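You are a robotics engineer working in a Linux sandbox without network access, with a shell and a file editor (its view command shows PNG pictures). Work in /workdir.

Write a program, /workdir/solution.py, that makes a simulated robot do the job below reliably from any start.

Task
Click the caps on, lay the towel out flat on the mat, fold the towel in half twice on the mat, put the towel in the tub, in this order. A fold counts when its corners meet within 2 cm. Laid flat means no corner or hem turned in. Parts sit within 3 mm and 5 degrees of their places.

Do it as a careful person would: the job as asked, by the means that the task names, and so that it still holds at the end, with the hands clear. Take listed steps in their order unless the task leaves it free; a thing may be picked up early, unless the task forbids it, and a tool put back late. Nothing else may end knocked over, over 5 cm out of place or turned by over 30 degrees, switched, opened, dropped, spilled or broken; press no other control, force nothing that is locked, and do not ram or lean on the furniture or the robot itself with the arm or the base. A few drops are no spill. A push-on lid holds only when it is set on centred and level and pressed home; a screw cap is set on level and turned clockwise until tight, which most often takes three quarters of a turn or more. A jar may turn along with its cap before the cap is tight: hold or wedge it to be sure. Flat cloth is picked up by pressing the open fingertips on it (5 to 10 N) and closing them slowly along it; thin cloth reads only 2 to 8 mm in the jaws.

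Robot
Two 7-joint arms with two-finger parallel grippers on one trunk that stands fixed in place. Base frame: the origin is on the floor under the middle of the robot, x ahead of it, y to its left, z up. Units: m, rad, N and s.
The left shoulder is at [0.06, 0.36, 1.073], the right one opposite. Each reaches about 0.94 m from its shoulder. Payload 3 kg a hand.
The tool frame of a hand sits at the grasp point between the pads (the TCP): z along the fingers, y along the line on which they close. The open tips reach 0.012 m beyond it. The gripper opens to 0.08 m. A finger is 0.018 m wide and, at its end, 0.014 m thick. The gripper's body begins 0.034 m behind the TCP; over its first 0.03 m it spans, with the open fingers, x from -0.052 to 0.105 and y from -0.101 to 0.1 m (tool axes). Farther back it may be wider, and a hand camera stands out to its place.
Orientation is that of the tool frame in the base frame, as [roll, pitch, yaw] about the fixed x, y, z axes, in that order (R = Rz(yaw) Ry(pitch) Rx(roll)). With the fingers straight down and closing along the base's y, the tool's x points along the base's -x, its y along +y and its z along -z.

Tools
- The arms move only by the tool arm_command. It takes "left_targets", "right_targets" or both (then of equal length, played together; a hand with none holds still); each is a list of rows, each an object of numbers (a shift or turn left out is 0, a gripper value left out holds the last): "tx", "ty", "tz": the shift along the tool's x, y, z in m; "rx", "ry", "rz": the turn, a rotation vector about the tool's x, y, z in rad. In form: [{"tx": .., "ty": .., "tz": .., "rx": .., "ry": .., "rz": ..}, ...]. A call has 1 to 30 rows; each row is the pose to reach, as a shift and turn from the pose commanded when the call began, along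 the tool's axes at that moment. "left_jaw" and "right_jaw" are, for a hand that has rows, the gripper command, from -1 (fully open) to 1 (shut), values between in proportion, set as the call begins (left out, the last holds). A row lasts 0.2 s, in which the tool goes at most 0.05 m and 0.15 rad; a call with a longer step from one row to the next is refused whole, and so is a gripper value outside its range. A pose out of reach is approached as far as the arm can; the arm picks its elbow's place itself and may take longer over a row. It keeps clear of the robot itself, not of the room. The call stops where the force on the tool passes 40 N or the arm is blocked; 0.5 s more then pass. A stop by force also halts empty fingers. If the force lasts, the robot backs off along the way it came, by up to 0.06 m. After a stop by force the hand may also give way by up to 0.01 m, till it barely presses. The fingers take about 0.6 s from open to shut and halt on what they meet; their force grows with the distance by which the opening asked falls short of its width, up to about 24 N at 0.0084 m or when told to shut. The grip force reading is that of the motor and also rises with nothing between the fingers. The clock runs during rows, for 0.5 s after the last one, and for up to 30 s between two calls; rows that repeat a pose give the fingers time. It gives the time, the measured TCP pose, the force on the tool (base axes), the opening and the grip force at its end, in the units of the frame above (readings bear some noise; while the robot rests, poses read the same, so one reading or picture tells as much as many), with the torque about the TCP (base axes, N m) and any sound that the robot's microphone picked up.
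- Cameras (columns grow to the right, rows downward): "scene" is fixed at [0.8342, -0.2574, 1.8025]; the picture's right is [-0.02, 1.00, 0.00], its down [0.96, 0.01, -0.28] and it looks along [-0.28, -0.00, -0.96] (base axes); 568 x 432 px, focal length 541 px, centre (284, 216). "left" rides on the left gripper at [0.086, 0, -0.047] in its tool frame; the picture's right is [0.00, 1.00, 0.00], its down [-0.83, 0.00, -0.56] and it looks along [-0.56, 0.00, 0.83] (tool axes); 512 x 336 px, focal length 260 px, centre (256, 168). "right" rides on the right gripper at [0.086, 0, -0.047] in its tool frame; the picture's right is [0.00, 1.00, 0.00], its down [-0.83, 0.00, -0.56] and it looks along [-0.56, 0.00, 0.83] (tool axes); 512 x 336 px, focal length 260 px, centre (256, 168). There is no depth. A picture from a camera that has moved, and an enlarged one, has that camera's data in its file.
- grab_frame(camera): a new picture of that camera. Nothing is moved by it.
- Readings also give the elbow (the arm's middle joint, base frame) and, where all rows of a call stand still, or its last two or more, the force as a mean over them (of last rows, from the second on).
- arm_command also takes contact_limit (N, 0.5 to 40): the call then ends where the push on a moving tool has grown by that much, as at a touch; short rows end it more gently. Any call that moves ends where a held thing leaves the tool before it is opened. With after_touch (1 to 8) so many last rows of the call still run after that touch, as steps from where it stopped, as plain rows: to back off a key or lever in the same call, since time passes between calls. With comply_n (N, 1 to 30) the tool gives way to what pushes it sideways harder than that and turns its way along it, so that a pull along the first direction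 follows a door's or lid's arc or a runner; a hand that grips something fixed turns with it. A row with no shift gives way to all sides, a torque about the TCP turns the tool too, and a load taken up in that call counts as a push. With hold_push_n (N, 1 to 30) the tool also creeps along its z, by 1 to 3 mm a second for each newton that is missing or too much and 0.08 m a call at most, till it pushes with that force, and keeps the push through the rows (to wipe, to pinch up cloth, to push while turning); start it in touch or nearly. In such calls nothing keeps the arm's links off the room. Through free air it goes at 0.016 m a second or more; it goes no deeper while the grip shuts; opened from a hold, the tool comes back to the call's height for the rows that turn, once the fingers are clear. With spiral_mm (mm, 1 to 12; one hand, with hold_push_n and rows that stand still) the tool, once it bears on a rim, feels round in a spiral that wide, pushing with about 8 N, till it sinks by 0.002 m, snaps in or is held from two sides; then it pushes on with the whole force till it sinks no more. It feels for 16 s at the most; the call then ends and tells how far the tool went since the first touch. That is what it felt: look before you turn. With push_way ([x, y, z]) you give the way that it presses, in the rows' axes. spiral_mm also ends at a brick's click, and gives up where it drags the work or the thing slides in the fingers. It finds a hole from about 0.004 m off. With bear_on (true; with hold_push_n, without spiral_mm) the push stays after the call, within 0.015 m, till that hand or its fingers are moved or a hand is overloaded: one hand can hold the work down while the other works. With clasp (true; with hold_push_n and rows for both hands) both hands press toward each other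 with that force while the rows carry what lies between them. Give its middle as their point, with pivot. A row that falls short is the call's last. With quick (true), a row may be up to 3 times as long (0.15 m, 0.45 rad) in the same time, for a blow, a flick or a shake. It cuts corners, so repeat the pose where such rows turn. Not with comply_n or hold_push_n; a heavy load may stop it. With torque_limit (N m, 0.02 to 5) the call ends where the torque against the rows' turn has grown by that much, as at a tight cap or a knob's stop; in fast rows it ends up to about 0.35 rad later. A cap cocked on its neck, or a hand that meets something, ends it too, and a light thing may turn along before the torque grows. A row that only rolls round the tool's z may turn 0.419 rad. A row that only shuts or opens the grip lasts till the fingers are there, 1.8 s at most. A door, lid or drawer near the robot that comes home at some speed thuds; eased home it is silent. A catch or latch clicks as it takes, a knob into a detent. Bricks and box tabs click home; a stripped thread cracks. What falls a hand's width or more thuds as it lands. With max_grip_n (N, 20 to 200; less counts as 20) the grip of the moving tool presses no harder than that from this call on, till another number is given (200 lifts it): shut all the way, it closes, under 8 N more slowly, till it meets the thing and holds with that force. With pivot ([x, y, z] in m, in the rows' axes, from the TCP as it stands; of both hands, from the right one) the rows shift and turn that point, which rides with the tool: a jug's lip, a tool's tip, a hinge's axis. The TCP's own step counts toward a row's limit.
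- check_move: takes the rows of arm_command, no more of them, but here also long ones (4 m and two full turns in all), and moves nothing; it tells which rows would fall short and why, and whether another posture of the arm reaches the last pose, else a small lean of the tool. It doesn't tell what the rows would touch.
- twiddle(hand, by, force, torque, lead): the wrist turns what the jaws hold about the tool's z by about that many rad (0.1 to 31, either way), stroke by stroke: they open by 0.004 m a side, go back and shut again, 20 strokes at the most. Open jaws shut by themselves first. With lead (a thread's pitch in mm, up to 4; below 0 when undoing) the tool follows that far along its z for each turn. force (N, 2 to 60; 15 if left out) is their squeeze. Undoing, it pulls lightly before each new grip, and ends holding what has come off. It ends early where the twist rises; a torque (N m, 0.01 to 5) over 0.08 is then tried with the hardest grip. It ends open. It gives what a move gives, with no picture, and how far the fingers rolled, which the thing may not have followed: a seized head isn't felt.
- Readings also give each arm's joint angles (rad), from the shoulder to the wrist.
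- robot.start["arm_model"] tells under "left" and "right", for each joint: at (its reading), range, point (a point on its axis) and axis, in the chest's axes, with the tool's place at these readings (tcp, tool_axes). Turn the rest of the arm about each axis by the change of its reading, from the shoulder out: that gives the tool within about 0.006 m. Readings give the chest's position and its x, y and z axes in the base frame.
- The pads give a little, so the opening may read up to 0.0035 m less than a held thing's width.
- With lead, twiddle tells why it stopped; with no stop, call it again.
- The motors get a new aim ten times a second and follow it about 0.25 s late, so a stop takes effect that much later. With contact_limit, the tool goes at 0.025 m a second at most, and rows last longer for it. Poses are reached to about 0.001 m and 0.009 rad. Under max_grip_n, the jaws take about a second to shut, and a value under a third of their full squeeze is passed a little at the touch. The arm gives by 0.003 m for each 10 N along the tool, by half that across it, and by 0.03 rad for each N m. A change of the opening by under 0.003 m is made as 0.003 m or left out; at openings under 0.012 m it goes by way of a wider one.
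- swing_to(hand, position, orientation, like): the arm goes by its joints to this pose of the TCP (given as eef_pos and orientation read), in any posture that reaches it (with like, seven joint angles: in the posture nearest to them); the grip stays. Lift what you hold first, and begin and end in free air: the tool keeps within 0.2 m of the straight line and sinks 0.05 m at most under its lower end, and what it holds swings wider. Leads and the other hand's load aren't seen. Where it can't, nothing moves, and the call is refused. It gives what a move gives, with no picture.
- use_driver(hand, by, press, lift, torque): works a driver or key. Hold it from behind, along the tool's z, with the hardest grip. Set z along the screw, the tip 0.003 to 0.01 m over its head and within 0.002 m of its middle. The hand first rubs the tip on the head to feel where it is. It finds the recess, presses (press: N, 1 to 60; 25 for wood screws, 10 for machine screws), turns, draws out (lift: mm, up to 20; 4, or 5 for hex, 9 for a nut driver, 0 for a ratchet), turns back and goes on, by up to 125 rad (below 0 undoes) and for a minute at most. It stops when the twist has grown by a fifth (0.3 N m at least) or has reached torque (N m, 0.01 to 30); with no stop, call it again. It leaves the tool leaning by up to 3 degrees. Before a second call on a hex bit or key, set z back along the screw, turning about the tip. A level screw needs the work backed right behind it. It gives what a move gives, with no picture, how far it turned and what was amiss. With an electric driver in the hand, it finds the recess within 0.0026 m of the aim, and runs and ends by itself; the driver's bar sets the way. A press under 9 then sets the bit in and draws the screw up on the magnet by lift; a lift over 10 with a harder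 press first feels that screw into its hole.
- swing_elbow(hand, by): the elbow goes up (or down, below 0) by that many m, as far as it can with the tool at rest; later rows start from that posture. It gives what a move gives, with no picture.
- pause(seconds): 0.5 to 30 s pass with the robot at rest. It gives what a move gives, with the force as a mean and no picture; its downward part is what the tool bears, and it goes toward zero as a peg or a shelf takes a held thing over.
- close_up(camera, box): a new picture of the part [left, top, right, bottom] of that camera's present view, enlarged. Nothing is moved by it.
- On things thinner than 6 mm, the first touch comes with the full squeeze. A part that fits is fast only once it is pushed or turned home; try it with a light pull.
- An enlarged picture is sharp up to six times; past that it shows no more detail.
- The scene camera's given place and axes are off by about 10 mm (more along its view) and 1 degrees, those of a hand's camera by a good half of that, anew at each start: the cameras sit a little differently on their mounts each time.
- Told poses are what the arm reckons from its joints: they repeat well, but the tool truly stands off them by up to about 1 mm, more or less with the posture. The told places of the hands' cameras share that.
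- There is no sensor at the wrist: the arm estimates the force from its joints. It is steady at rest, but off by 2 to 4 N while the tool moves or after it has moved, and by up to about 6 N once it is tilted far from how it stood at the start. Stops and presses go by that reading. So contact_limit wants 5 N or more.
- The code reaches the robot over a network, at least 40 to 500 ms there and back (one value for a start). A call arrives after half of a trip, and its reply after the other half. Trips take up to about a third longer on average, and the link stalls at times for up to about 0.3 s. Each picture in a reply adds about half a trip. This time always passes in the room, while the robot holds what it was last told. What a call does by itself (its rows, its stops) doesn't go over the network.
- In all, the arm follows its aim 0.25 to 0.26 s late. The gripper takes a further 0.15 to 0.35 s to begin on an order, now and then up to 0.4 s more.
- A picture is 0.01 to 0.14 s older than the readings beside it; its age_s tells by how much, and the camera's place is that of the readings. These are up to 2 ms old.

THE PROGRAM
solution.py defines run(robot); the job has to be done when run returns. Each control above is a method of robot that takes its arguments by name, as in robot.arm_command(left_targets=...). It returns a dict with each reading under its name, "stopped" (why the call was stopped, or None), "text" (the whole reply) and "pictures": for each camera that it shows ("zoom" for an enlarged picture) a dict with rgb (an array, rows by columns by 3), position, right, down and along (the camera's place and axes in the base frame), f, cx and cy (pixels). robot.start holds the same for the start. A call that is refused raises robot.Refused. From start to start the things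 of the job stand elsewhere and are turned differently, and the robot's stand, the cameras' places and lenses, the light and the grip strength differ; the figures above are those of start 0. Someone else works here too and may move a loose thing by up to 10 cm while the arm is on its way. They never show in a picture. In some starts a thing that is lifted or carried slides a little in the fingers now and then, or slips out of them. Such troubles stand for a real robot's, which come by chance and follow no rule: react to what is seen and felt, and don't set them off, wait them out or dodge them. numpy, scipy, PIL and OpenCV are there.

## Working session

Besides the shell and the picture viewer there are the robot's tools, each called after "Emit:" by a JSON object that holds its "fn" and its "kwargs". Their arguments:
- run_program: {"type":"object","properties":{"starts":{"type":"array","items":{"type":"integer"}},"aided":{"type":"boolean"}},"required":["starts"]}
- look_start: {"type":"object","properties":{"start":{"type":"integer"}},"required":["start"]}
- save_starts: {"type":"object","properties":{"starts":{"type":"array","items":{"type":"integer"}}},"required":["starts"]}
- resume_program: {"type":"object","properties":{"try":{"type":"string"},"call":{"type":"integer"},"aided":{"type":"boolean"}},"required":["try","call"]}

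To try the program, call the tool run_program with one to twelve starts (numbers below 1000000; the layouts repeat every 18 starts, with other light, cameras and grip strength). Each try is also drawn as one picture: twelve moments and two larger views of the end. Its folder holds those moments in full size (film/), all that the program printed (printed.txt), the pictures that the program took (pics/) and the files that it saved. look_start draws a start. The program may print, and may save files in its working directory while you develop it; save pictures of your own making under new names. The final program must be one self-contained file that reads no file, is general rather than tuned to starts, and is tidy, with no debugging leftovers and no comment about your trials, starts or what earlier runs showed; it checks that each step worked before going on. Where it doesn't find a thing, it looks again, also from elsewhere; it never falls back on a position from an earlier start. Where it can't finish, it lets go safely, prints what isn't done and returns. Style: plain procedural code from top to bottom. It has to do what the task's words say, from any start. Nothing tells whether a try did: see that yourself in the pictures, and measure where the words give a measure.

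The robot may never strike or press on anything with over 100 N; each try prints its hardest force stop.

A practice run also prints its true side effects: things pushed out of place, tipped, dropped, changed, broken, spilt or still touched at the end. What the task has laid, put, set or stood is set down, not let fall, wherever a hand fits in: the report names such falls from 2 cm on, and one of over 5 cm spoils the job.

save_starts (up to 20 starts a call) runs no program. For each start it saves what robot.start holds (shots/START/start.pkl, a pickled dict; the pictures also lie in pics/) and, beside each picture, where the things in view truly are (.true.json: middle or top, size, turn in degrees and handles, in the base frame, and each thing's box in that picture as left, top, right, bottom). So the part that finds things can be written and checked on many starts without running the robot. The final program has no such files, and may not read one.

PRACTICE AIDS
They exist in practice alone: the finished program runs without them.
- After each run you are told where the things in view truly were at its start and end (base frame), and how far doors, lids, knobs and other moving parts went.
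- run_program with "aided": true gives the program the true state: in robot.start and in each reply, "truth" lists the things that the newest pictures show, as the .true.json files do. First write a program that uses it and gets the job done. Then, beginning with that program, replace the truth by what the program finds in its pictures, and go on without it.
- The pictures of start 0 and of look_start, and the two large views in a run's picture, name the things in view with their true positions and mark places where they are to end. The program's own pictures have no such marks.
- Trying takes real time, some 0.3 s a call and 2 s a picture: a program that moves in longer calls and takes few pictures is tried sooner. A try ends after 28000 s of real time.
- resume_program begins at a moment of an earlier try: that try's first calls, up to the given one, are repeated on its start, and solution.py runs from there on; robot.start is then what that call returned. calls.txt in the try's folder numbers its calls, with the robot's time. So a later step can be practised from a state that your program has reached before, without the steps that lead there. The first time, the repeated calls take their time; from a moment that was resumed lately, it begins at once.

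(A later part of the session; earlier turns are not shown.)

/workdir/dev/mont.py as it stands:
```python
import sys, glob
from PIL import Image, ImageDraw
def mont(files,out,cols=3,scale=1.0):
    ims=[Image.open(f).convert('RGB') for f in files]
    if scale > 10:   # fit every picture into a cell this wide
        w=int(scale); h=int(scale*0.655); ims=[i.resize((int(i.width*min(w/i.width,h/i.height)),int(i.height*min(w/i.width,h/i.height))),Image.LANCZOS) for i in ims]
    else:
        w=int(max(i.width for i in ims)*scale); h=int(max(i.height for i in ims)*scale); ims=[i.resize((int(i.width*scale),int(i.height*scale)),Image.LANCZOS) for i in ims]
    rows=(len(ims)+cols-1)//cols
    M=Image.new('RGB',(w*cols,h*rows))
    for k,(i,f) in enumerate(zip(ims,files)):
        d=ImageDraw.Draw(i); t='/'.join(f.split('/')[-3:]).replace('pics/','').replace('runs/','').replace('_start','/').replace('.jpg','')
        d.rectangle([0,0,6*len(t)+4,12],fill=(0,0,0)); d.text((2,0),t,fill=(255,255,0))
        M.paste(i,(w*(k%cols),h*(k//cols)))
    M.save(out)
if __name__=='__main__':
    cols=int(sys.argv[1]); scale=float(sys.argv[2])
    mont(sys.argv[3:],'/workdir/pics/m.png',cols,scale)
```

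Emit:
{"fn": "run_program", "kwargs": {"starts": [0,18,36,54,72,90,108,126,144,162,180,198], "aided": true}}

```text
start 0: the program ran to its end; ended at 151 s after 91 calls; force stops 0; side effects: none; picture: runs/020_start0/film.png
truly, at the start (base frame, m): glue manifold middle [0.608, -0.524, 0.763], turned 174.0 degrees; yellow port cap middle [0.719, -0.497, 0.749], turned -79.0 degrees; yellow port cap middle [0.585, -0.6, 0.749], turned -129.0 degrees; yellow port cap middle [0.468, -0.465, 0.749], turned 120.0 degrees; yellow port cap middle [0.453, -0.558, 0.749], turned -37.0 degrees; towel middle [0.77, 0.027, 0.756], its own corners [[0.745, 0.028, 0.741], [0.714, -0.04, 0.756], [0.729, 0.003, 0.777], [0.832, 0.138, 0.741]], 28% lying open; mat top [0.64, -0.255, 0.741], turned -90.0 degrees; tub middle [0.54, 0.07, 0.765], turned -90.0 degrees; burnt screen middle [0.89, -0.095, 0.765], turned -90.0 degrees; new screen middle [0.875, -0.155, 0.765], turned -90.0 degrees; screen retainer middle [0.92, -0.035, 0.745], turned -90.0 degrees
truly, at the end (base frame, m): glue manifold middle [0.608, -0.524, 0.763], turned 174.0 degrees; yellow port cap middle [0.719, -0.497, 0.749], turned -79.0 degrees; yellow port cap middle [0.585, -0.6, 0.749], turned -129.0 degrees; yellow port cap middle [0.468, -0.465, 0.749], turned 120.0 degrees; yellow port cap middle [0.453, -0.558, 0.749], turned -37.0 degrees; towel middle [0.674, -0.281, 0.751], its own corners [[0.608, -0.304, 0.743], [0.595, -0.402, 0.744], [0.545, -0.227, 0.744], [0.693, -0.167, 0.742]], 43% lying open; mat top [0.64, -0.255, 0.741], turned -90.0 degrees; tub top [0.54, 0.07, 0.744], turned -90.0 degrees; new screen middle [0.875, -0.155, 0.765], turned -90.0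 degrees; burnt screen middle [0.89, -0.095, 0.765], turned -90.0 degrees; glue filter base middle [0.895, -0.27, 0.803], turned -90.0 degrees; screen retainer middle [0.92, -0.035, 0.745], turned -90.0 degrees; filter bell middle [0.885, -0.395, 0.777], turned -90.0 degrees; tub middle [0.54, 0.07, 0.765], turned -90.0 degrees; black thumb nut middle [0.915, -0.46, 0.749], turned -90.0 degrees; scrap tray middle [0.82, -0.525, 0.755], turned -90.0 degrees

start 18: the program ran to its end; ended at 162 s after 92 calls; force stops 0; side effects: none; picture: runs/020_start18/film.png
truly, at the start (base frame, m): glue manifold middle [0.608, -0.524, 0.763], turned 174.0 degrees; yellow port cap middle [0.719, -0.497, 0.749], turned -79.0 degrees; yellow port cap middle [0.585, -0.6, 0.749], turned -129.0 degrees; yellow port cap middle [0.468, -0.465, 0.749], turned 120.0 degrees; yellow port cap middle [0.453, -0.558, 0.749], turned -37.0 degrees; towel middle [0.77, 0.027, 0.756], its own corners [[0.745, 0.028, 0.741], [0.714, -0.04, 0.756], [0.729, 0.003, 0.777], [0.832, 0.138, 0.741]], 28% lying open; mat top [0.64, -0.255, 0.741], turned -90.0 degrees; tub top [0.54, 0.07, 0.744], turned -90.0 degrees; tub middle [0.54, 0.07, 0.765], turned -90.0 degrees; burnt screen middle [0.89, -0.095, 0.765], turned -90.0 degrees; new screen middle [0.875, -0.155, 0.765], turned -90.0 degrees; screen retainer middle [0.92, -0.035, 0.745], turned -90.0 degrees
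truly, at the end (base frame, m): glue manifold middle [0.608, -0.524, 0.763], turned 174.0 degrees; yellow port cap middle [0.719, -0.497, 0.749], turned -79.0 degrees; yellow port cap middle [0.585, -0.6, 0.749], turned -129.0 degrees; yellow port cap middle [0.468, -0.465, 0.749], turned 120.0 degrees; yellow port cap middle [0.453, -0.558, 0.749], turned -37.0 degrees; towel middle [0.647, -0.297, 0.753], its own corners [[0.564, -0.311, 0.747], [0.657, -0.385, 0.742], [0.533, -0.245, 0.742], [0.67, -0.155, 0.742]], 31% lying open; mat top [0.64, -0.255, 0.741], turned -90.0 degrees; tub top [0.54, 0.07, 0.744], turned -90.0 degrees; new screen middle [0.875, -0.155, 0.765], turned -90.0 degrees; burnt screen middle [0.89, -0.095, 0.765], turned -90.0 degrees; glue filter base middle [0.895, -0.27, 0.803], turned -90.0 degrees; tub middle [0.54, 0.07, 0.765], turned -90.0 degrees; screen retainer middle [0.92, -0.035, 0.745], turned -90.0 degrees; filter bell middle [0.885, -0.395, 0.777], turned -90.0 degrees; black thumb nut middle [0.915, -0.46, 0.749], turned -90.0 degrees; scrap tray middle [0.82, -0.525, 0.755], turned -90.0 degrees

start 36: the program ran to its end; ended at 161 s after 87 calls; force stops 0; side effects: none; picture: runs/020_start36/film.png
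truly, at the start (base frame, m): glue manifold middle [0.608, -0.524, 0.763], turned 174.0 degrees; yellow port cap middle [0.719, -0.497, 0.749], turned -79.0 degrees; yellow port cap middle [0.585, -0.6, 0.749], turned -129.0 degrees; yellow port cap middle [0.468, -0.465, 0.749], turned 120.0 degrees; yellow port cap middle [0.453, -0.558, 0.749], turned -37.0 degrees; towel middle [0.77, 0.027, 0.756], its own corners [[0.745, 0.028, 0.741], [0.714, -0.04, 0.756], [0.729, 0.003, 0.777], [0.832, 0.138, 0.741]], 28% lying open; mat top [0.64, -0.255, 0.741], turned -90.0 degrees; tub top [0.54, 0.07, 0.744], turned -90.0 degrees; tub middle [0.54, 0.07, 0.765], turned -90.0 degrees; test record slip middle [0.475, 0.34, 0.881], its own corners [[0.425, 0.374, 0.88], [0.425, 0.306, 0.881], [0.525, 0.306, 0.88], [0.525, 0.374, 0.88]], 100% lying open
truly, at the end (base frame, m): glue manifold middle [0.608, -0.524, 0.763], turned 174.0 degrees; yellow port cap middle [0.719, -0.497, 0.749], turned -79.0 degrees; yellow port cap middle [0.585, -0.6, 0.749], turned -129.0 degrees; yellow port cap middle [0.468, -0.465, 0.749], turned 120.0 degrees; yellow port cap middle [0.453, -0.558, 0.749], turned -37.0 degrees; towel middle [0.647, -0.253, 0.75], its own corners [[0.501, -0.18, 0.743], [0.597, -0.287, 0.749], [0.639, -0.375, 0.742], [0.763, -0.134, 0.742]], 50% lying open; mat top [0.64, -0.255, 0.741], turned -90.0 degrees; tub top [0.54, 0.07, 0.744], turned -90.0 degrees; new screen middle [0.875, -0.155, 0.765], turned -90.0 degrees; burnt screen middle [0.89, -0.095, 0.765], turned -90.0 degrees; glue filter base middle [0.895, -0.27, 0.803], turned -90.0 degrees; screen retainer middle [0.92, -0.035, 0.745], turned -90.0 degrees; test record slip middle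 [0.475, 0.34, 0.881], its own corners [[0.425, 0.374, 0.88], [0.425, 0.306, 0.881], [0.525, 0.306, 0.88], [0.525, 0.374, 0.88]], 100% lying open; filter bell middle [0.885, -0.395, 0.777], turned -90.0 degrees; tub middle [0.54, 0.07, 0.765], turned -90.0 degrees; leaflet middle [1.079, -0.255, 0.873], turned -90.0 degrees

start 54: the program ran to its end; ended at 123 s after 74 calls; force stops 0; side effects: shop towel is still touched; picture: runs/020_start54/film.png
truly, at the start (base frame, m): glue manifold middle [0.608, -0.524, 0.763], turned 174.0 degrees; yellow port cap middle [0.719, -0.497, 0.749], turned -79.0 degrees; yellow port cap middle [0.585, -0.6, 0.749], turned -129.0 degrees; yellow port cap middle [0.468, -0.465, 0.749], turned 120.0 degrees; yellow port cap middle [0.453, -0.558, 0.749], turned -37.0 degrees; towel middle [0.77, 0.027, 0.756], its own corners [[0.745, 0.028, 0.741], [0.714, -0.04, 0.756], [0.729, 0.003, 0.777], [0.832, 0.138, 0.741]], 28% lying open; mat top [0.64, -0.255, 0.741], turned -90.0 degrees; tub top [0.54, 0.07, 0.744], turned -90.0 degrees; tub middle [0.54, 0.07, 0.765], turned -90.0 degrees; burnt screen middle [0.89, -0.095, 0.765], turned -90.0 degrees; new screen middle [0.875, -0.155, 0.765], turned -90.0 degrees; screen retainer middle [0.92, -0.035, 0.745], turned -90.0 degrees
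truly, at the end (base frame, m): glue manifold middle [0.608, -0.524, 0.763], turned 174.0 degrees; yellow port cap middle [0.719, -0.497, 0.749], turned -79.0 degrees; yellow port cap middle [0.585, -0.6, 0.749], turned -129.0 degrees; yellow port cap middle [0.468, -0.465, 0.749], turned 120.0 degrees; yellow port cap middle [0.453, -0.558, 0.749], turned -37.0 degrees; towel middle [0.726, -0.192, 0.754], its own corners [[0.576, -0.217, 0.742], [0.688, -0.153, 0.775], [0.861, -0.313, 0.741], [0.795, -0.153, 0.742]], 39% lying open; mat top [0.64, -0.255, 0.741], turned -90.0 degrees; tub top [0.54, 0.07, 0.744], turned -90.0 degrees; new screen middle [0.875, -0.155, 0.765], turned -90.0 degrees; burnt screen middle [0.89, -0.095, 0.765], turned -90.0 degrees; glue filter base middle [0.895, -0.27, 0.803], turned -90.0 degrees; screen retainer middle [0.92, -0.035, 0.745], turned -90.0 degrees; filter bell middle [0.885, -0.395, 0.777], turned -90.0 degrees; leaflet middle [1.079, -0.255, 0.873], turned -90.0 degrees; tub middle [0.54, 0.07, 0.765], turned -90.0 degrees; black thumb nut middle [0.915, -0.46, 0.749], turned -90.0 degrees

start 72: the program ran to its end; ended at 166 s after 90 calls; force stops 0; side effects: none; picture: runs/020_start72/film.png
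truly, at the start (base frame, m): glue manifold middle [0.608, -0.524, 0.763], turned 174.0 degrees; yellow port cap middle [0.719, -0.497, 0.749], turned -79.0 degrees; yellow port cap middle [0.585, -0.6, 0.749], turned -129.0 degrees; yellow port cap middle [0.468, -0.465, 0.749], turned 120.0 degrees; yellow port cap middle [0.453, -0.558, 0.749], turned -37.0 degrees; towel middle [0.77, 0.027, 0.756], its own corners [[0.745, 0.028, 0.741], [0.714, -0.04, 0.756], [0.729, 0.003, 0.777], [0.832, 0.138, 0.741]], 28% lying open; mat top [0.64, -0.255, 0.741], turned -90.0 degrees; tub top [0.54, 0.07, 0.744], turned -90.0 degrees; tub middle [0.54, 0.07, 0.765], turned -90.0 degrees; rubber stamp middle [0.59, 0.355, 0.918], turned -90.0 degrees
truly, at the end (base frame, m): glue manifold middle [0.608, -0.524, 0.763], turned 174.0 degrees; yellow port cap middle [0.719, -0.497, 0.749], turned -79.0 degrees; yellow port cap middle [0.585, -0.6, 0.749], turned -129.0 degrees; yellow port cap middle [0.468, -0.465, 0.749], turned 120.0 degrees; yellow port cap middle [0.453, -0.558, 0.749], turned -37.0 degrees; towel middle [0.649, -0.247, 0.748], its own corners [[0.51, -0.141, 0.742], [0.637, -0.35, 0.742], [0.691, -0.324, 0.766], [0.703, -0.13, 0.75]], 51% lying open; mat top [0.64, -0.255, 0.741], turned -90.0 degrees; tub top [0.54, 0.07, 0.744], turned -90.0 degrees; new screen middle [0.875, -0.155, 0.765], turned -90.0 degrees; burnt screen middle [0.89, -0.095, 0.765], turned -90.0 degrees; glue filter base middle [0.895, -0.27, 0.803], turned -90.0 degrees; screen retainer middle [0.92, -0.035, 0.745], turned -90.0 degrees; rubber stamp middle [0.59, 0.355, 0.918], turned -90.0 degrees; tub middle [0.54, 0.07, 0.765], turned -90.0 degrees; filter bell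 middle [0.885, -0.395, 0.777], turned -90.0 degrees; black thumb nut middle [0.915, -0.46, 0.749], turned -90.0 degrees

start 90: the program ran to its end; ended at 151 s after 93 calls; force stops 0; side effects: none; picture: runs/020_start90/film.png
truly, at the start (base frame, m): glue manifold middle [0.608, -0.524, 0.763], turned 174.0 degrees; yellow port cap middle [0.719, -0.497, 0.749], turned -79.0 degrees; yellow port cap middle [0.585, -0.6, 0.749], turned -129.0 degrees; yellow port cap middle [0.468, -0.465, 0.749], turned 120.0 degrees; yellow port cap middle [0.453, -0.558, 0.749], turned -37.0 degrees; towel middle [0.77, 0.027, 0.756], its own corners [[0.745, 0.028, 0.741], [0.714, -0.04, 0.756], [0.729, 0.003, 0.777], [0.832, 0.138, 0.741]], 28% lying open; mat top [0.64, -0.255, 0.741], turned -90.0 degrees; tub top [0.54, 0.07, 0.744], turned -90.0 degrees; tub middle [0.54, 0.07, 0.765], turned -90.0 degrees; test record slip middle [0.475, 0.34, 0.881], its own corners [[0.425, 0.374, 0.88], [0.425, 0.306, 0.881], [0.525, 0.306, 0.88], [0.525, 0.374, 0.88]], 100% lying open; rubber stamp middle [0.59, 0.355, 0.918], turned -90.0 degrees
truly, at the end (base frame, m): glue manifold middle [0.608, -0.524, 0.763], turned 174.0 degrees; yellow port cap middle [0.719, -0.497, 0.749], turned -79.0 degrees; yellow port cap middle [0.585, -0.6, 0.749], turned -129.0 degrees; yellow port cap middle [0.468, -0.465, 0.749], turned 120.0 degrees; yellow port cap middle [0.453, -0.558, 0.749], turned -37.0 degrees; towel middle [0.649, -0.257, 0.748], its own corners [[0.507, -0.156, 0.742], [0.64, -0.295, 0.742], [0.653, -0.39, 0.743], [0.772, -0.141, 0.742]], 55% lying open; mat top [0.64, -0.255, 0.741], turned -90.0 degrees; tub top [0.54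, 0.07, 0.744], turned -90.0 degrees; new screen middle [0.875, -0.155, 0.765], turned -90.0 degrees; burnt screen middle [0.89, -0.095, 0.765], turned -90.0 degrees; glue filter base middle [0.895, -0.27, 0.803], turned -90.0 degrees; screen retainer middle [0.92, -0.035, 0.745], turned -90.0 degrees; test record slip middle [0.475, 0.34, 0.881], its own corners [[0.425, 0.374, 0.88], [0.425, 0.306, 0.881], [0.525, 0.306, 0.88], [0.525, 0.374, 0.88]], 100% lying open; rubber stamp middle [0.59, 0.355, 0.918], turned -90.0 degrees; filter bell middle [0.885, -0.395, 0.777], turned -90.0 degrees; test record slip middle [0.479, 0.412, 0.881], its own corners [[0.429, 0.446, 0.88], [0.429, 0.378, 0.88], [0.529, 0.378, 0.88], [0.529, 0.446, 0.88]], 100% lying open

start 108: the program ran to its end; ended at 167 s after 91 calls; force stops 0; side effects: none; picture: runs/020_start108/film.png
truly, at the start (base frame, m): glue manifold middle [0.608, -0.524, 0.763], turned 174.0 degrees; yellow port cap middle [0.719, -0.497, 0.749], turned -79.0 degrees; yellow port cap middle [0.585, -0.6, 0.749], turned -129.0 degrees; yellow port cap middle [0.468, -0.465, 0.749], turned 120.0 degrees; yellow port cap middle [0.453, -0.558, 0.749], turned -37.0 degrees; towel middle [0.77, 0.027, 0.756], its own corners [[0.745, 0.028, 0.741], [0.714, -0.04, 0.756], [0.729, 0.003, 0.777], [0.832, 0.138, 0.741]], 28% lying open; mat top [0.64, -0.255, 0.741], turned -90.0 degrees; tub top [0.54, 0.07, 0.744], turned -90.0 degrees; tub middle [0.54, 0.07, 0.765], turned -90.0 degrees; burnt screen middle [0.89, -0.095, 0.765], turned -90.0 degrees; new screen middle [0.875, -0.155, 0.765], turned -90.0 degrees; screen retainer middle [0.92, -0.035, 0.745], turned -90.0 degrees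; glue filter base middle [0.895, -0.27, 0.803], turned -90.0 degrees
truly, at the end (base frame, m): glue manifold middle [0.608, -0.524, 0.763], turned 174.0 degrees; yellow port cap middle [0.719, -0.497, 0.749], turned -79.0 degrees; yellow port cap middle [0.585, -0.6, 0.749], turned -129.0 degrees; yellow port cap middle [0.468, -0.465, 0.749], turned 120.0 degrees; yellow port cap middle [0.453, -0.558, 0.749], turned -37.0 degrees; towel middle [0.632, -0.239, 0.744], its own corners [[0.488, -0.093, 0.742], [0.502, -0.389, 0.742], [0.764, -0.377, 0.746], [0.763, -0.122, 0.742]], 88% lying open; mat top [0.64, -0.255, 0.741], turned -90.0 degrees; tub top [0.54, 0.07, 0.744], turned -90.0 degrees; new screen middle [0.875, -0.155, 0.765], turned -90.0 degrees; burnt screen middle [0.89, -0.095, 0.765], turned -90.0 degrees; glue filter base middle [0.895, -0.27, 0.803], turned -90.0 degrees; screen retainer middle [0.92, -0.035, 0.745], turned -90.0 degrees; filter bell middle [0.885, -0.395, 0.777], turned -90.0 degrees; tub middle [0.54, 0.07, 0.765], turned -90.0 degrees; leaflet middle [1.079, -0.255, 0.873], turned -90.0 degrees; black thumb nut middle [0.915, -0.46, 0.749], turned -90.0 degrees

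start 126: the program ran to its end; ended at 172 s after 97 calls; force stops 0; side effects: shop towel is still touched; picture: runs/020_start126/film.png
truly, at the start (base frame, m): glue manifold middle [0.608, -0.524, 0.763], turned 174.0 degrees; yellow port cap middle [0.719, -0.497, 0.749], turned -79.0 degrees; yellow port cap middle [0.585, -0.6, 0.749], turned -129.0 degrees; yellow port cap middle [0.468, -0.465, 0.749], turned 120.0 degrees; yellow port cap middle [0.453, -0.558, 0.749], turned -37.0 degrees; towel middle [0.77, 0.027, 0.756], its own corners [[0.745, 0.028, 0.741], [0.714, -0.04, 0.756], [0.729, 0.003, 0.777], [0.832, 0.138, 0.741]], 28% lying open; mat top [0.64, -0.255, 0.741], turned -90.0 degrees; tub top [0.54, 0.07, 0.744], turned -90.0 degrees; tub middle [0.54, 0.07, 0.765], turned -90.0 degrees
truly, at the end (base frame, m): glue manifold middle [0.608, -0.524, 0.763], turned 174.0 degrees; yellow port cap middle [0.719, -0.497, 0.749], turned -79.0 degrees; yellow port cap middle [0.585, -0.6, 0.749], turned -129.0 degrees; yellow port cap middle [0.468, -0.465, 0.749], turned 120.0 degrees; yellow port cap middle [0.453, -0.558, 0.749], turned -37.0 degrees; towel middle [0.612, -0.113, 0.758], its own corners [[0.551, -0.128, 0.742], [0.625, -0.16, 0.742], [0.675, -0.165, 0.742], [0.597, -0.074, 0.741]], 17% lying open; mat top [0.64, -0.255, 0.741], turned -90.0 degrees; tub top [0.54, 0.071, 0.744], turned -90.0 degrees; tub middle [0.54, 0.071, 0.765], turned -90.0 degrees; new screen middle [0.875, -0.155, 0.765], turned -90.0 degrees; burnt screen middle [0.89, -0.095, 0.765], turned -90.0 degrees; screen retainer middle [0.92, -0.035, 0.745], turned -90.0 degrees; glue filter base middle [0.895, -0.27, 0.803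], turned -90.0 degrees; filter bell middle [0.885, -0.395, 0.777], turned -90.0 degrees

start 144: the program ran to its end; ended at 120 s after 68 calls; force stops 0; side effects: none; picture: runs/020_start144/film.png
truly, at the start (base frame, m): glue manifold middle [0.608, -0.524, 0.763], turned 174.0 degrees; yellow port cap middle [0.719, -0.497, 0.749], turned -79.0 degrees; yellow port cap middle [0.585, -0.6, 0.749], turned -129.0 degrees; yellow port cap middle [0.468, -0.465, 0.749], turned 120.0 degrees; yellow port cap middle [0.453, -0.558, 0.749], turned -37.0 degrees; towel middle [0.77, 0.027, 0.756], its own corners [[0.745, 0.028, 0.741], [0.714, -0.04, 0.756], [0.729, 0.003, 0.777], [0.832, 0.137, 0.741]], 28% lying open; mat top [0.64, -0.255, 0.741], turned -90.0 degrees; tub top [0.54, 0.07, 0.744], turned -90.0 degrees; tub middle [0.54, 0.07, 0.765], turned -90.0 degrees; rubber stamp middle [0.59, 0.355, 0.918], turned -90.0 degrees; test record slip middle [0.475, 0.34, 0.881], its own corners [[0.425, 0.374, 0.88], [0.425, 0.306, 0.881], [0.525, 0.306, 0.88], [0.525, 0.374, 0.88]], 100% lying open; burnt screen middle [0.89, -0.095, 0.765], turned -90.0 degrees; new screen middle [0.875, -0.155, 0.765], turned -90.0 degrees; screen retainer middle [0.92, -0.035, 0.745], turned -90.0 degrees
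truly, at the end (base frame, m): glue manifold middle [0.608, -0.524, 0.763], turned 174.0 degrees; yellow port cap middle [0.719, -0.497, 0.749], turned -79.0 degrees; yellow port cap middle [0.585, -0.6, 0.749], turned -129.0 degrees; yellow port cap middle [0.468, -0.465, 0.749], turned 120.0 degrees; yellow port cap middle [0.453, -0.558, 0.749], turned -37.0 degrees; towel middle [0.551, -0.026, 0.76], its own corners [[0.496, 0.019, 0.745], [0.466, -0.003, 0.754], [0.463, -0.015, 0.745], [0.713, 0.0, 0.741]], 31% lying open; mat top [0.64, -0.255, 0.741], turned -90.0 degrees; tub top [0.541, 0.099, 0.744], turned -91.0 degrees; tub middle [0.541, 0.099, 0.765], turned -91.0 degrees; test record slip middle [0.475, 0.34, 0.881], its own corners [[0.425, 0.374, 0.88], [0.425, 0.306, 0.881], [0.525, 0.306, 0.88], [0.525, 0.374, 0.88]], 100% lying open; burnt screen middle [0.89, -0.095, 0.765], turned -90.0 degrees; screen retainer middle [0.92, -0.035, 0.745], turned -90.0 degrees; new screen middle [0.875, -0.155, 0.765], turned -90.0 degrees; rubber stamp middle [0.59, 0.355, 0.918], turned -90.0 degrees; test record slip middle [0.479, 0.412, 0.881], its own corners [[0.429, 0.446, 0.88], [0.429, 0.378, 0.88], [0.529, 0.378, 0.88], [0.529, 0.446, 0.88]], 100% lying open; test record slip middle [0.475, 0.484, 0.881], its own corners [[0.425, 0.518, 0.88], [0.425, 0.45, 0.88], [0.525, 0.45, 0.88], [0.525, 0.518, 0.88]], 100% lying open

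start 162: the program ran to its end; ended at 122 s after 73 calls; force stops 0; side effects: none; picture: runs/020_start162/film.png
truly, at the start (base frame, m): glue manifold middle [0.608, -0.524, 0.763], turned 174.0 degrees; yellow port cap middle [0.719, -0.497, 0.749], turned -79.0 degrees; yellow port cap middle [0.585, -0.6, 0.749], turned -129.0 degrees; yellow port cap middle [0.468, -0.465, 0.749], turned 120.0 degrees; yellow port cap middle [0.453, -0.558, 0.749], turned -37.0 degrees; towel middle [0.77, 0.027, 0.756], its own corners [[0.745, 0.028, 0.741], [0.714, -0.04, 0.756], [0.729, 0.003, 0.777], [0.832, 0.138, 0.741]], 28% lying open; mat top [0.64, -0.255, 0.741], turned -90.0 degrees; tub top [0.54, 0.07, 0.744], turned -90.0 degrees; tub middle [0.54, 0.07, 0.765], turned -90.0 degrees; test record slip middle [0.475, 0.34, 0.881], its own corners [[0.425, 0.374, 0.88], [0.425, 0.306, 0.881], [0.525, 0.306, 0.88], [0.525, 0.374, 0.88]], 100% lying open
truly, at the end (base frame, m): glue manifold middle [0.608, -0.524, 0.763], turned 174.0 degrees; yellow port cap middle [0.719, -0.497, 0.749], turned -79.0 degrees; yellow port cap middle [0.585, -0.6, 0.749], turned -129.0 degrees; yellow port cap middle [0.468, -0.465, 0.749], turned 120.0 degrees; yellow port cap middle [0.453, -0.558, 0.749], turned -37.0 degrees; towel middle [0.672, -0.279, 0.751], its own corners [[0.588, -0.281, 0.752], [0.658, -0.413, 0.742], [0.536, -0.231, 0.742], [0.698, -0.146, 0.742]], 38% lying open; mat top [0.64, -0.255, 0.741], turned -90.0 degrees; tub top [0.54, 0.07, 0.744], turned -90.0 degrees; new screen middle [0.875, -0.155, 0.765], turned -90.0 degrees; burnt screen middle [0.89, -0.095, 0.765], turned -90.0 degrees; test record slip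 middle [0.475, 0.34, 0.881], its own corners [[0.425, 0.374, 0.88], [0.425, 0.306, 0.881], [0.525, 0.306, 0.88], [0.525, 0.374, 0.88]], 100% lying open; glue filter base middle [0.895, -0.27, 0.803], turned -90.0 degrees; screen retainer middle [0.92, -0.035, 0.745], turned -90.0 degrees; tub middle [0.54, 0.07, 0.765], turned -90.0 degrees; filter bell middle [0.885, -0.395, 0.777], turned -90.0 degrees; black thumb nut middle [0.915, -0.46, 0.749], turned -90.0 degrees

start 180: the program ran to its end; ended at 164 s after 83 calls; force stops 0; side effects: none; picture: runs/020_start180/film.png
truly, at the start (base frame, m): glue manifold middle [0.608, -0.524, 0.763], turned 174.0 degrees; yellow port cap middle [0.719, -0.497, 0.749], turned -79.0 degrees; yellow port cap middle [0.585, -0.6, 0.749], turned -129.0 degrees; yellow port cap middle [0.468, -0.465, 0.749], turned 120.0 degrees; yellow port cap middle [0.453, -0.558, 0.749], turned -37.0 degrees; towel middle [0.77, 0.027, 0.756], its own corners [[0.745, 0.028, 0.741], [0.714, -0.04, 0.756], [0.729, 0.003, 0.777], [0.832, 0.138, 0.741]], 28% lying open; mat top [0.64, -0.255, 0.741], turned -90.0 degrees; tub top [0.54, 0.07, 0.744], turned -90.0 degrees; tub middle [0.54, 0.07, 0.765], turned -90.0 degrees; rubber stamp middle [0.59, 0.355, 0.918], turned -90.0 degrees; test record slip middle [0.475, 0.34, 0.881], its own corners [[0.425, 0.374, 0.88], [0.425, 0.306, 0.881], [0.525, 0.306, 0.88], [0.525, 0.374, 0.88]], 100% lying open; burnt screen middle [0.89, -0.095, 0.765], turned -90.0 degrees; new screen middle [0.875, -0.155, 0.765], turned -90.0 degrees
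truly, at the end (base frame, m): glue manifold middle [0.608, -0.524, 0.763], turned 174.0 degrees; yellow port cap middle [0.719, -0.497, 0.749], turned -79.0 degrees; yellow port cap middle [0.585, -0.6, 0.749], turned -129.0 degrees; yellow port cap middle [0.468, -0.465, 0.749], turned 120.0 degrees; yellow port cap middle [0.453, -0.558, 0.749], turned -37.0 degrees; towel middle [0.663, -0.257, 0.745], its own corners [[0.508, -0.151, 0.742], [0.595, -0.432, 0.742], [0.636, -0.36, 0.744], [0.727, -0.126, 0.754]], 68% lying open; mat top [0.64, -0.255, 0.741], turned -90.0 degrees; tub top [0.54, 0.07, 0.744], turned -90.0 degrees; new screen middle [0.875, -0.155, 0.765], turned -90.0 degrees; burnt screen middle [0.89, -0.095, 0.765], turned -90.0 degrees; glue filter base middle [0.895, -0.27, 0.803], turned -90.0 degrees; test record slip middle [0.475, 0.34, 0.881], its own corners [[0.425, 0.374, 0.88], [0.425, 0.306, 0.881], [0.525, 0.306, 0.88], [0.525, 0.374, 0.88]], 100% lying open; screen retainer middle [0.92, -0.035, 0.745], turned -90.0 degrees; rubber stamp middle [0.59, 0.355, 0.918], turned -90.0 degrees; test record slip middle [0.479, 0.412, 0.881], its own corners [[0.429, 0.446, 0.88], [0.429, 0.378, 0.88], [0.529, 0.378, 0.88], [0.529, 0.446, 0.88]], 100% lying open; tub middle [0.54, 0.07, 0.765], turned -90.0 degrees

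start 198: the program ran to its end; ended at 142 s after 87 calls; force stops 0; side effects: none; picture: runs/020_start198/film.png
truly, at the start (base frame, m): glue manifold middle [0.608, -0.524, 0.763], turned 174.0 degrees; yellow port cap middle [0.719, -0.497, 0.749], turned -79.0 degrees; yellow port cap middle [0.585, -0.6, 0.749], turned -129.0 degrees; yellow port cap middle [0.468, -0.465, 0.749], turned 120.0 degrees; yellow port cap middle [0.453, -0.558, 0.749], turned -37.0 degrees; towel middle [0.77, 0.027, 0.756], its own corners [[0.745, 0.028, 0.741], [0.714, -0.04, 0.756], [0.729, 0.003, 0.777], [0.832, 0.138, 0.741]], 28% lying open; mat top [0.64, -0.255, 0.741], turned -90.0 degrees; tub top [0.54, 0.07, 0.744], turned -90.0 degrees; tub middle [0.54, 0.07, 0.765], turned -90.0 degrees; burnt screen middle [0.89, -0.095, 0.765], turned -90.0 degrees; new screen middle [0.875, -0.155, 0.765], turned -90.0 degrees; screen retainer middle [0.92, -0.035, 0.745], turned -90.0 degrees
truly, at the end (base frame, m): glue manifold middle [0.608, -0.524, 0.763], turned 174.0 degrees; yellow port cap middle [0.719, -0.497, 0.749], turned -79.0 degrees; yellow port cap middle [0.585, -0.6, 0.749], turned -129.0 degrees; yellow port cap middle [0.468, -0.465, 0.749], turned 120.0 degrees; yellow port cap middle [0.453, -0.558, 0.749], turned -37.0 degrees; towel middle [0.654, -0.248, 0.744], its own corners [[0.499, -0.124, 0.742], [0.572, -0.409, 0.742], [0.687, -0.371, 0.744], [0.721, -0.118, 0.758]], 77% lying open; mat top [0.64, -0.255, 0.741], turned -90.0 degrees; new screen middle [0.875, -0.155, 0.765], turned -90.0 degrees; burnt screen middle [0.89, -0.095, 0.765], turned -90.0 degrees; test record slip middle [0.475, 0.34, 0.881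], its own corners [[0.425, 0.374, 0.88], [0.425, 0.306, 0.881], [0.525, 0.306, 0.88], [0.525, 0.374, 0.88]], 100% lying open; glue filter base middle [0.895, -0.27, 0.803], turned -90.0 degrees; screen retainer middle [0.92, -0.035, 0.745], turned -90.0 degrees; tub middle [0.54, 0.07, 0.765], turned -90.0 degrees; filter bell middle [0.885, -0.395, 0.777], turned -90.0 degrees; leaflet middle [1.079, -0.255, 0.873], turned -90.0 degrees; black thumb nut middle [0.915, -0.46, 0.749], turned -90.0 degrees
```

```bash
cd /workdir; for d in runs/020_*; do echo == $d; grep -v POSTURE $d/notes.txt | sed 's/^\[[0-9]* [0-9]*s\] //; s/right \[[^]]*\]//' | cut -c1-110; done | head -70
```

```text
== runs/020_start0
true v5 (-32,-48,3) (-23,-158,3) (-93,23,8) (127,139,8) open 0.5
p1_22_34 before k1 sides 194 110 diag 332 z 2 [ -23. -158.]
p1_22_34  F [-1.1, 1.0, 5.9] gap 0.002 
up k1 sides 157 61 diag 265 z 136 [  8. -98.]
off k1 sides 183 102 diag 336 z 16 [ -40. -153.]
pressed k1 sides 177 97 diag 334 z 3 [ -45. -148.]
p2_10_20 before k2 sides 248 177 diag 95 z 7 [-93.  23.]
p2_10_20  F [-2.4, -0.5, 9.3] gap 0.0075 
up k2 sides 193 124 diag 37 z 123 [-55. -24.]
off k2 sides 190 182 diag 100 z 4 [-95.  28.]
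pressed k2 sides 190 182 diag 100 z 3 [-95.  28.]
u_-5_50_6_0 before k3 sides 201 190 diag 294 z 6 [ 69. 124.]
slid  F [3.7, 4.8, 5.9] gap 0.0 
stroked k3 sides 159 158 diag 253 z 1 [52. 86.]
pressed k3 sides 161 159 diag 254 z 1 [53. 87.]
== runs/020_start108
true v2 (-139,177,2) (-158,-117,2) (114,-123,7) (132,150,2) open 0.96
p1_15_27 before k1 sides 272 294 diag 394 z 1 [-158. -117.]
p1_15_27  F [-1.9, -1.5, 8.9] gap 0.0024 
up k1 sides 231 237 diag 324 z 119 [-106.  -70.]
off k1 sides 271 278 diag 389 z 1 [-152. -117.]
pressed k1 sides 272 290 diag 398 z 1 [-153. -129.]
p2_30_34 before k2 sides 273 272 diag 392 z 1 [ 119. -123.]
p2_30_34  F [0.1, -1.0, 7.6] gap 0.0036 
up k2 sides 207 227 diag 321 z 145 [ 80. -61.]
off k2 sides 260 262 diag 394 z 30 [ 124. -121.]
pressed k2 sides 262 262 diag 396 z 5 [ 124. -123.]
u_-18_40_3_1 before k3 sides 287 262 diag 386 z 1 [135. 139.]
slid  F [1.8, 3.8, 2.0] gap 0.0 
stroked k3 sides 276 254 diag 372 z 1 [123. 131.]
pressed k3 sides 276 255 diag 373 z 1 [123. 132.]
== runs/020_start126
true v7 (-132,223,34) (-93,117,2) (-100,35,2) (111,165,5) open 0.43
p1_30_34 before k1 sides 82 112 diag 209 z 1 [-93. 117.]
p1_30_34  F [-0.5, 3.3, 3.9] gap 0.0023 
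up k1 sides 65 77 diag 186 z 1 [-70. 114.]
off k1 sides 65 78 diag 169 z 2 [-72. 114.]
pressed k1 sides 65 78 diag 165 z 1 [-72. 114.]
p2_15_11 before k2 sides 223 65 diag 143 z 5 [-105.   57.]
p2_15_11  F [0.7, -2.0, 9.3] gap 0.0049 
up k2 sides 144 59 diag 98 z 22 [-86.  50.]
off k2 sides 147 61 diag 96 z 1 [-101.   53.]
pressed k2 sides 145 60 diag 97 z 1 [-101.   53.]
u_-5_40_12_1 before k3 sides 63 145 diag 88 z 0 [-29. 180.]
slid  F [3.9, 4.3, 6.6] gap 0.0019 
stroked k3 sides 61 119 diag 93 z 0 [-43. 180.]
pressed k3 sides 70 119 diag 90 z 0 [-43. 180.]
== runs/020_start144
true v11 (-95,329,5) (-100,163,4) (-123,178,24) (117,233,1) open 0.45
p1_22_26 before k1 sides 27 166 diag 228 z 3 [-100.  163.]
no pose
p2_22_26 before k2 sides 246 27 diag 153 z 23 [-123.  178.]
p2_22_26  F [-1.2, -1.6, 8.2] gap 0.0084 
up k2 sides 245 27 diag 27 z 65 [-164.  260.]
off k2 sides 257 12 diag 45 z 4 [-177.  240.]
no pose
u_8_40_12_1 before k3 sides 226 257 diag 254 z 0 [ 80. 245.]
slid  F [0.4, -0.8, 9.8] gap 0.0 
stroked k3 sides 205 238 diag 235 z 0 [ 61. 259.]
pressed k3 sides 217 250 diag 247 z 0 [ 73. 254.]
== runs/020_start162
true v3 (-30,-39,3) (18,-159,2) (-96,26,4) (132,123,5) open 0.46
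p1_22_18 before k1 sides 217 129 diag 304 z 1 [  18. -159.]
no pose
p2_30_40 before k2 sides 247 217 diag 92 z 3 [-96.  26.]
p2_30_40  F [-0.8, -0.6, 4.9] gap 0.0026 
up k2 sides 172 151 diag 60 z 120 [-53. -25.]
off k2 sides 176 217 diag 71 z 2 [-100.   24.]
pressed k2 sides 180 219 diag 72 z 1 [-104.   23.]
```

```bash
cd /workdir && for s in 18 36 54 72 90 180 198; do echo == $s; grep -v POSTURE runs/020_start$s/notes.txt | sed 's/^\[[0-9]* [0-9]*s\] //; s/right \[[^]]*\]//' | grep "true\|gap" | cut -c1-90; done; python3 dev/mont.py 8 215 runs/020_start{108,0,36,72,90,180,198,18}/s0[2-9]*.jpg
```

```text
== 18
true v4 (-59,-35,4) (30,-141,2) (-99,37,2) (115,141,2) open 0.45
p1_22_26  F [-1.0, -0.3, 7.7] gap 0.0036 
p2_38_40  F [3.7, -1.8, 7.5] gap 0.0022 
slid  F [-0.8, 4.3, 5.3] gap 0.0005 
== 36
true v1 (-141,101,3) (-64,-178,2) (17,-84,4) (128,159,2) open 0.77
p1_15_19  F [0.7, -2.6, 7.3] gap 0.0 
p2_30_26  F [-4.0, 0.4, 8.6] gap 0.0032 
slid  F [5.0, 1.6, 8.1] gap 0.0 
== 54
true v9 (-131,110,2) (-47,-143,2) (31,-99,19) (144,138,15) open 0.69
p2_15_27  F [4.2, 0.5, 5.8] gap 0.0027 
slid  F [3.3, 1.9, 6.3] gap 0.0017 
== 72
true v8 (-130,128,2) (-52,-155,2) (18,-90,15) (123,156,26) open 0.72
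p1_30_40  F [1.3, 0.6, 6.1] gap 0.0027 
p2_15_19  F [0.6, -0.6, 5.8] gap 0.003 
slid  F [1.2, 3.7, 5.0] gap 0.0 
== 90
true v6 (-128,120,2) (-45,-164,2) (44,-112,23) (121,150,2) open 0.67
p1_30_26  F [-3.2, 2.4, 6.8] gap 0.0025 
p2_22_26  F [0.7, 1.4, 7.4] gap 0.0023 
slid  F [1.6, 8.0, 6.1] gap 0.0 
== 180
true v0 (-132,106,2) (-47,-176,2) (5,-91,5) (130,137,24) open 0.72
p1_15_11  F [0.1, -0.9, 6.3] gap 0.0 
p2_22_34  F [0.6, 0.6, 7.0] gap 0.0 
slid  F [1.0, 1.6, 6.9] gap 0.0 
== 198
true v10 (-140,130,2) (-63,-138,2) (43,-109,10) (126,147,21) open 0.75
p1_10_20  F [-4.4, -1.6, 7.5] gap 0.0019 
p2_22_18  F [0.5, 1.3, 7.1] gap 0.0 
slid  F [0.4, 0.4, 3.0] gap 0.0 
```

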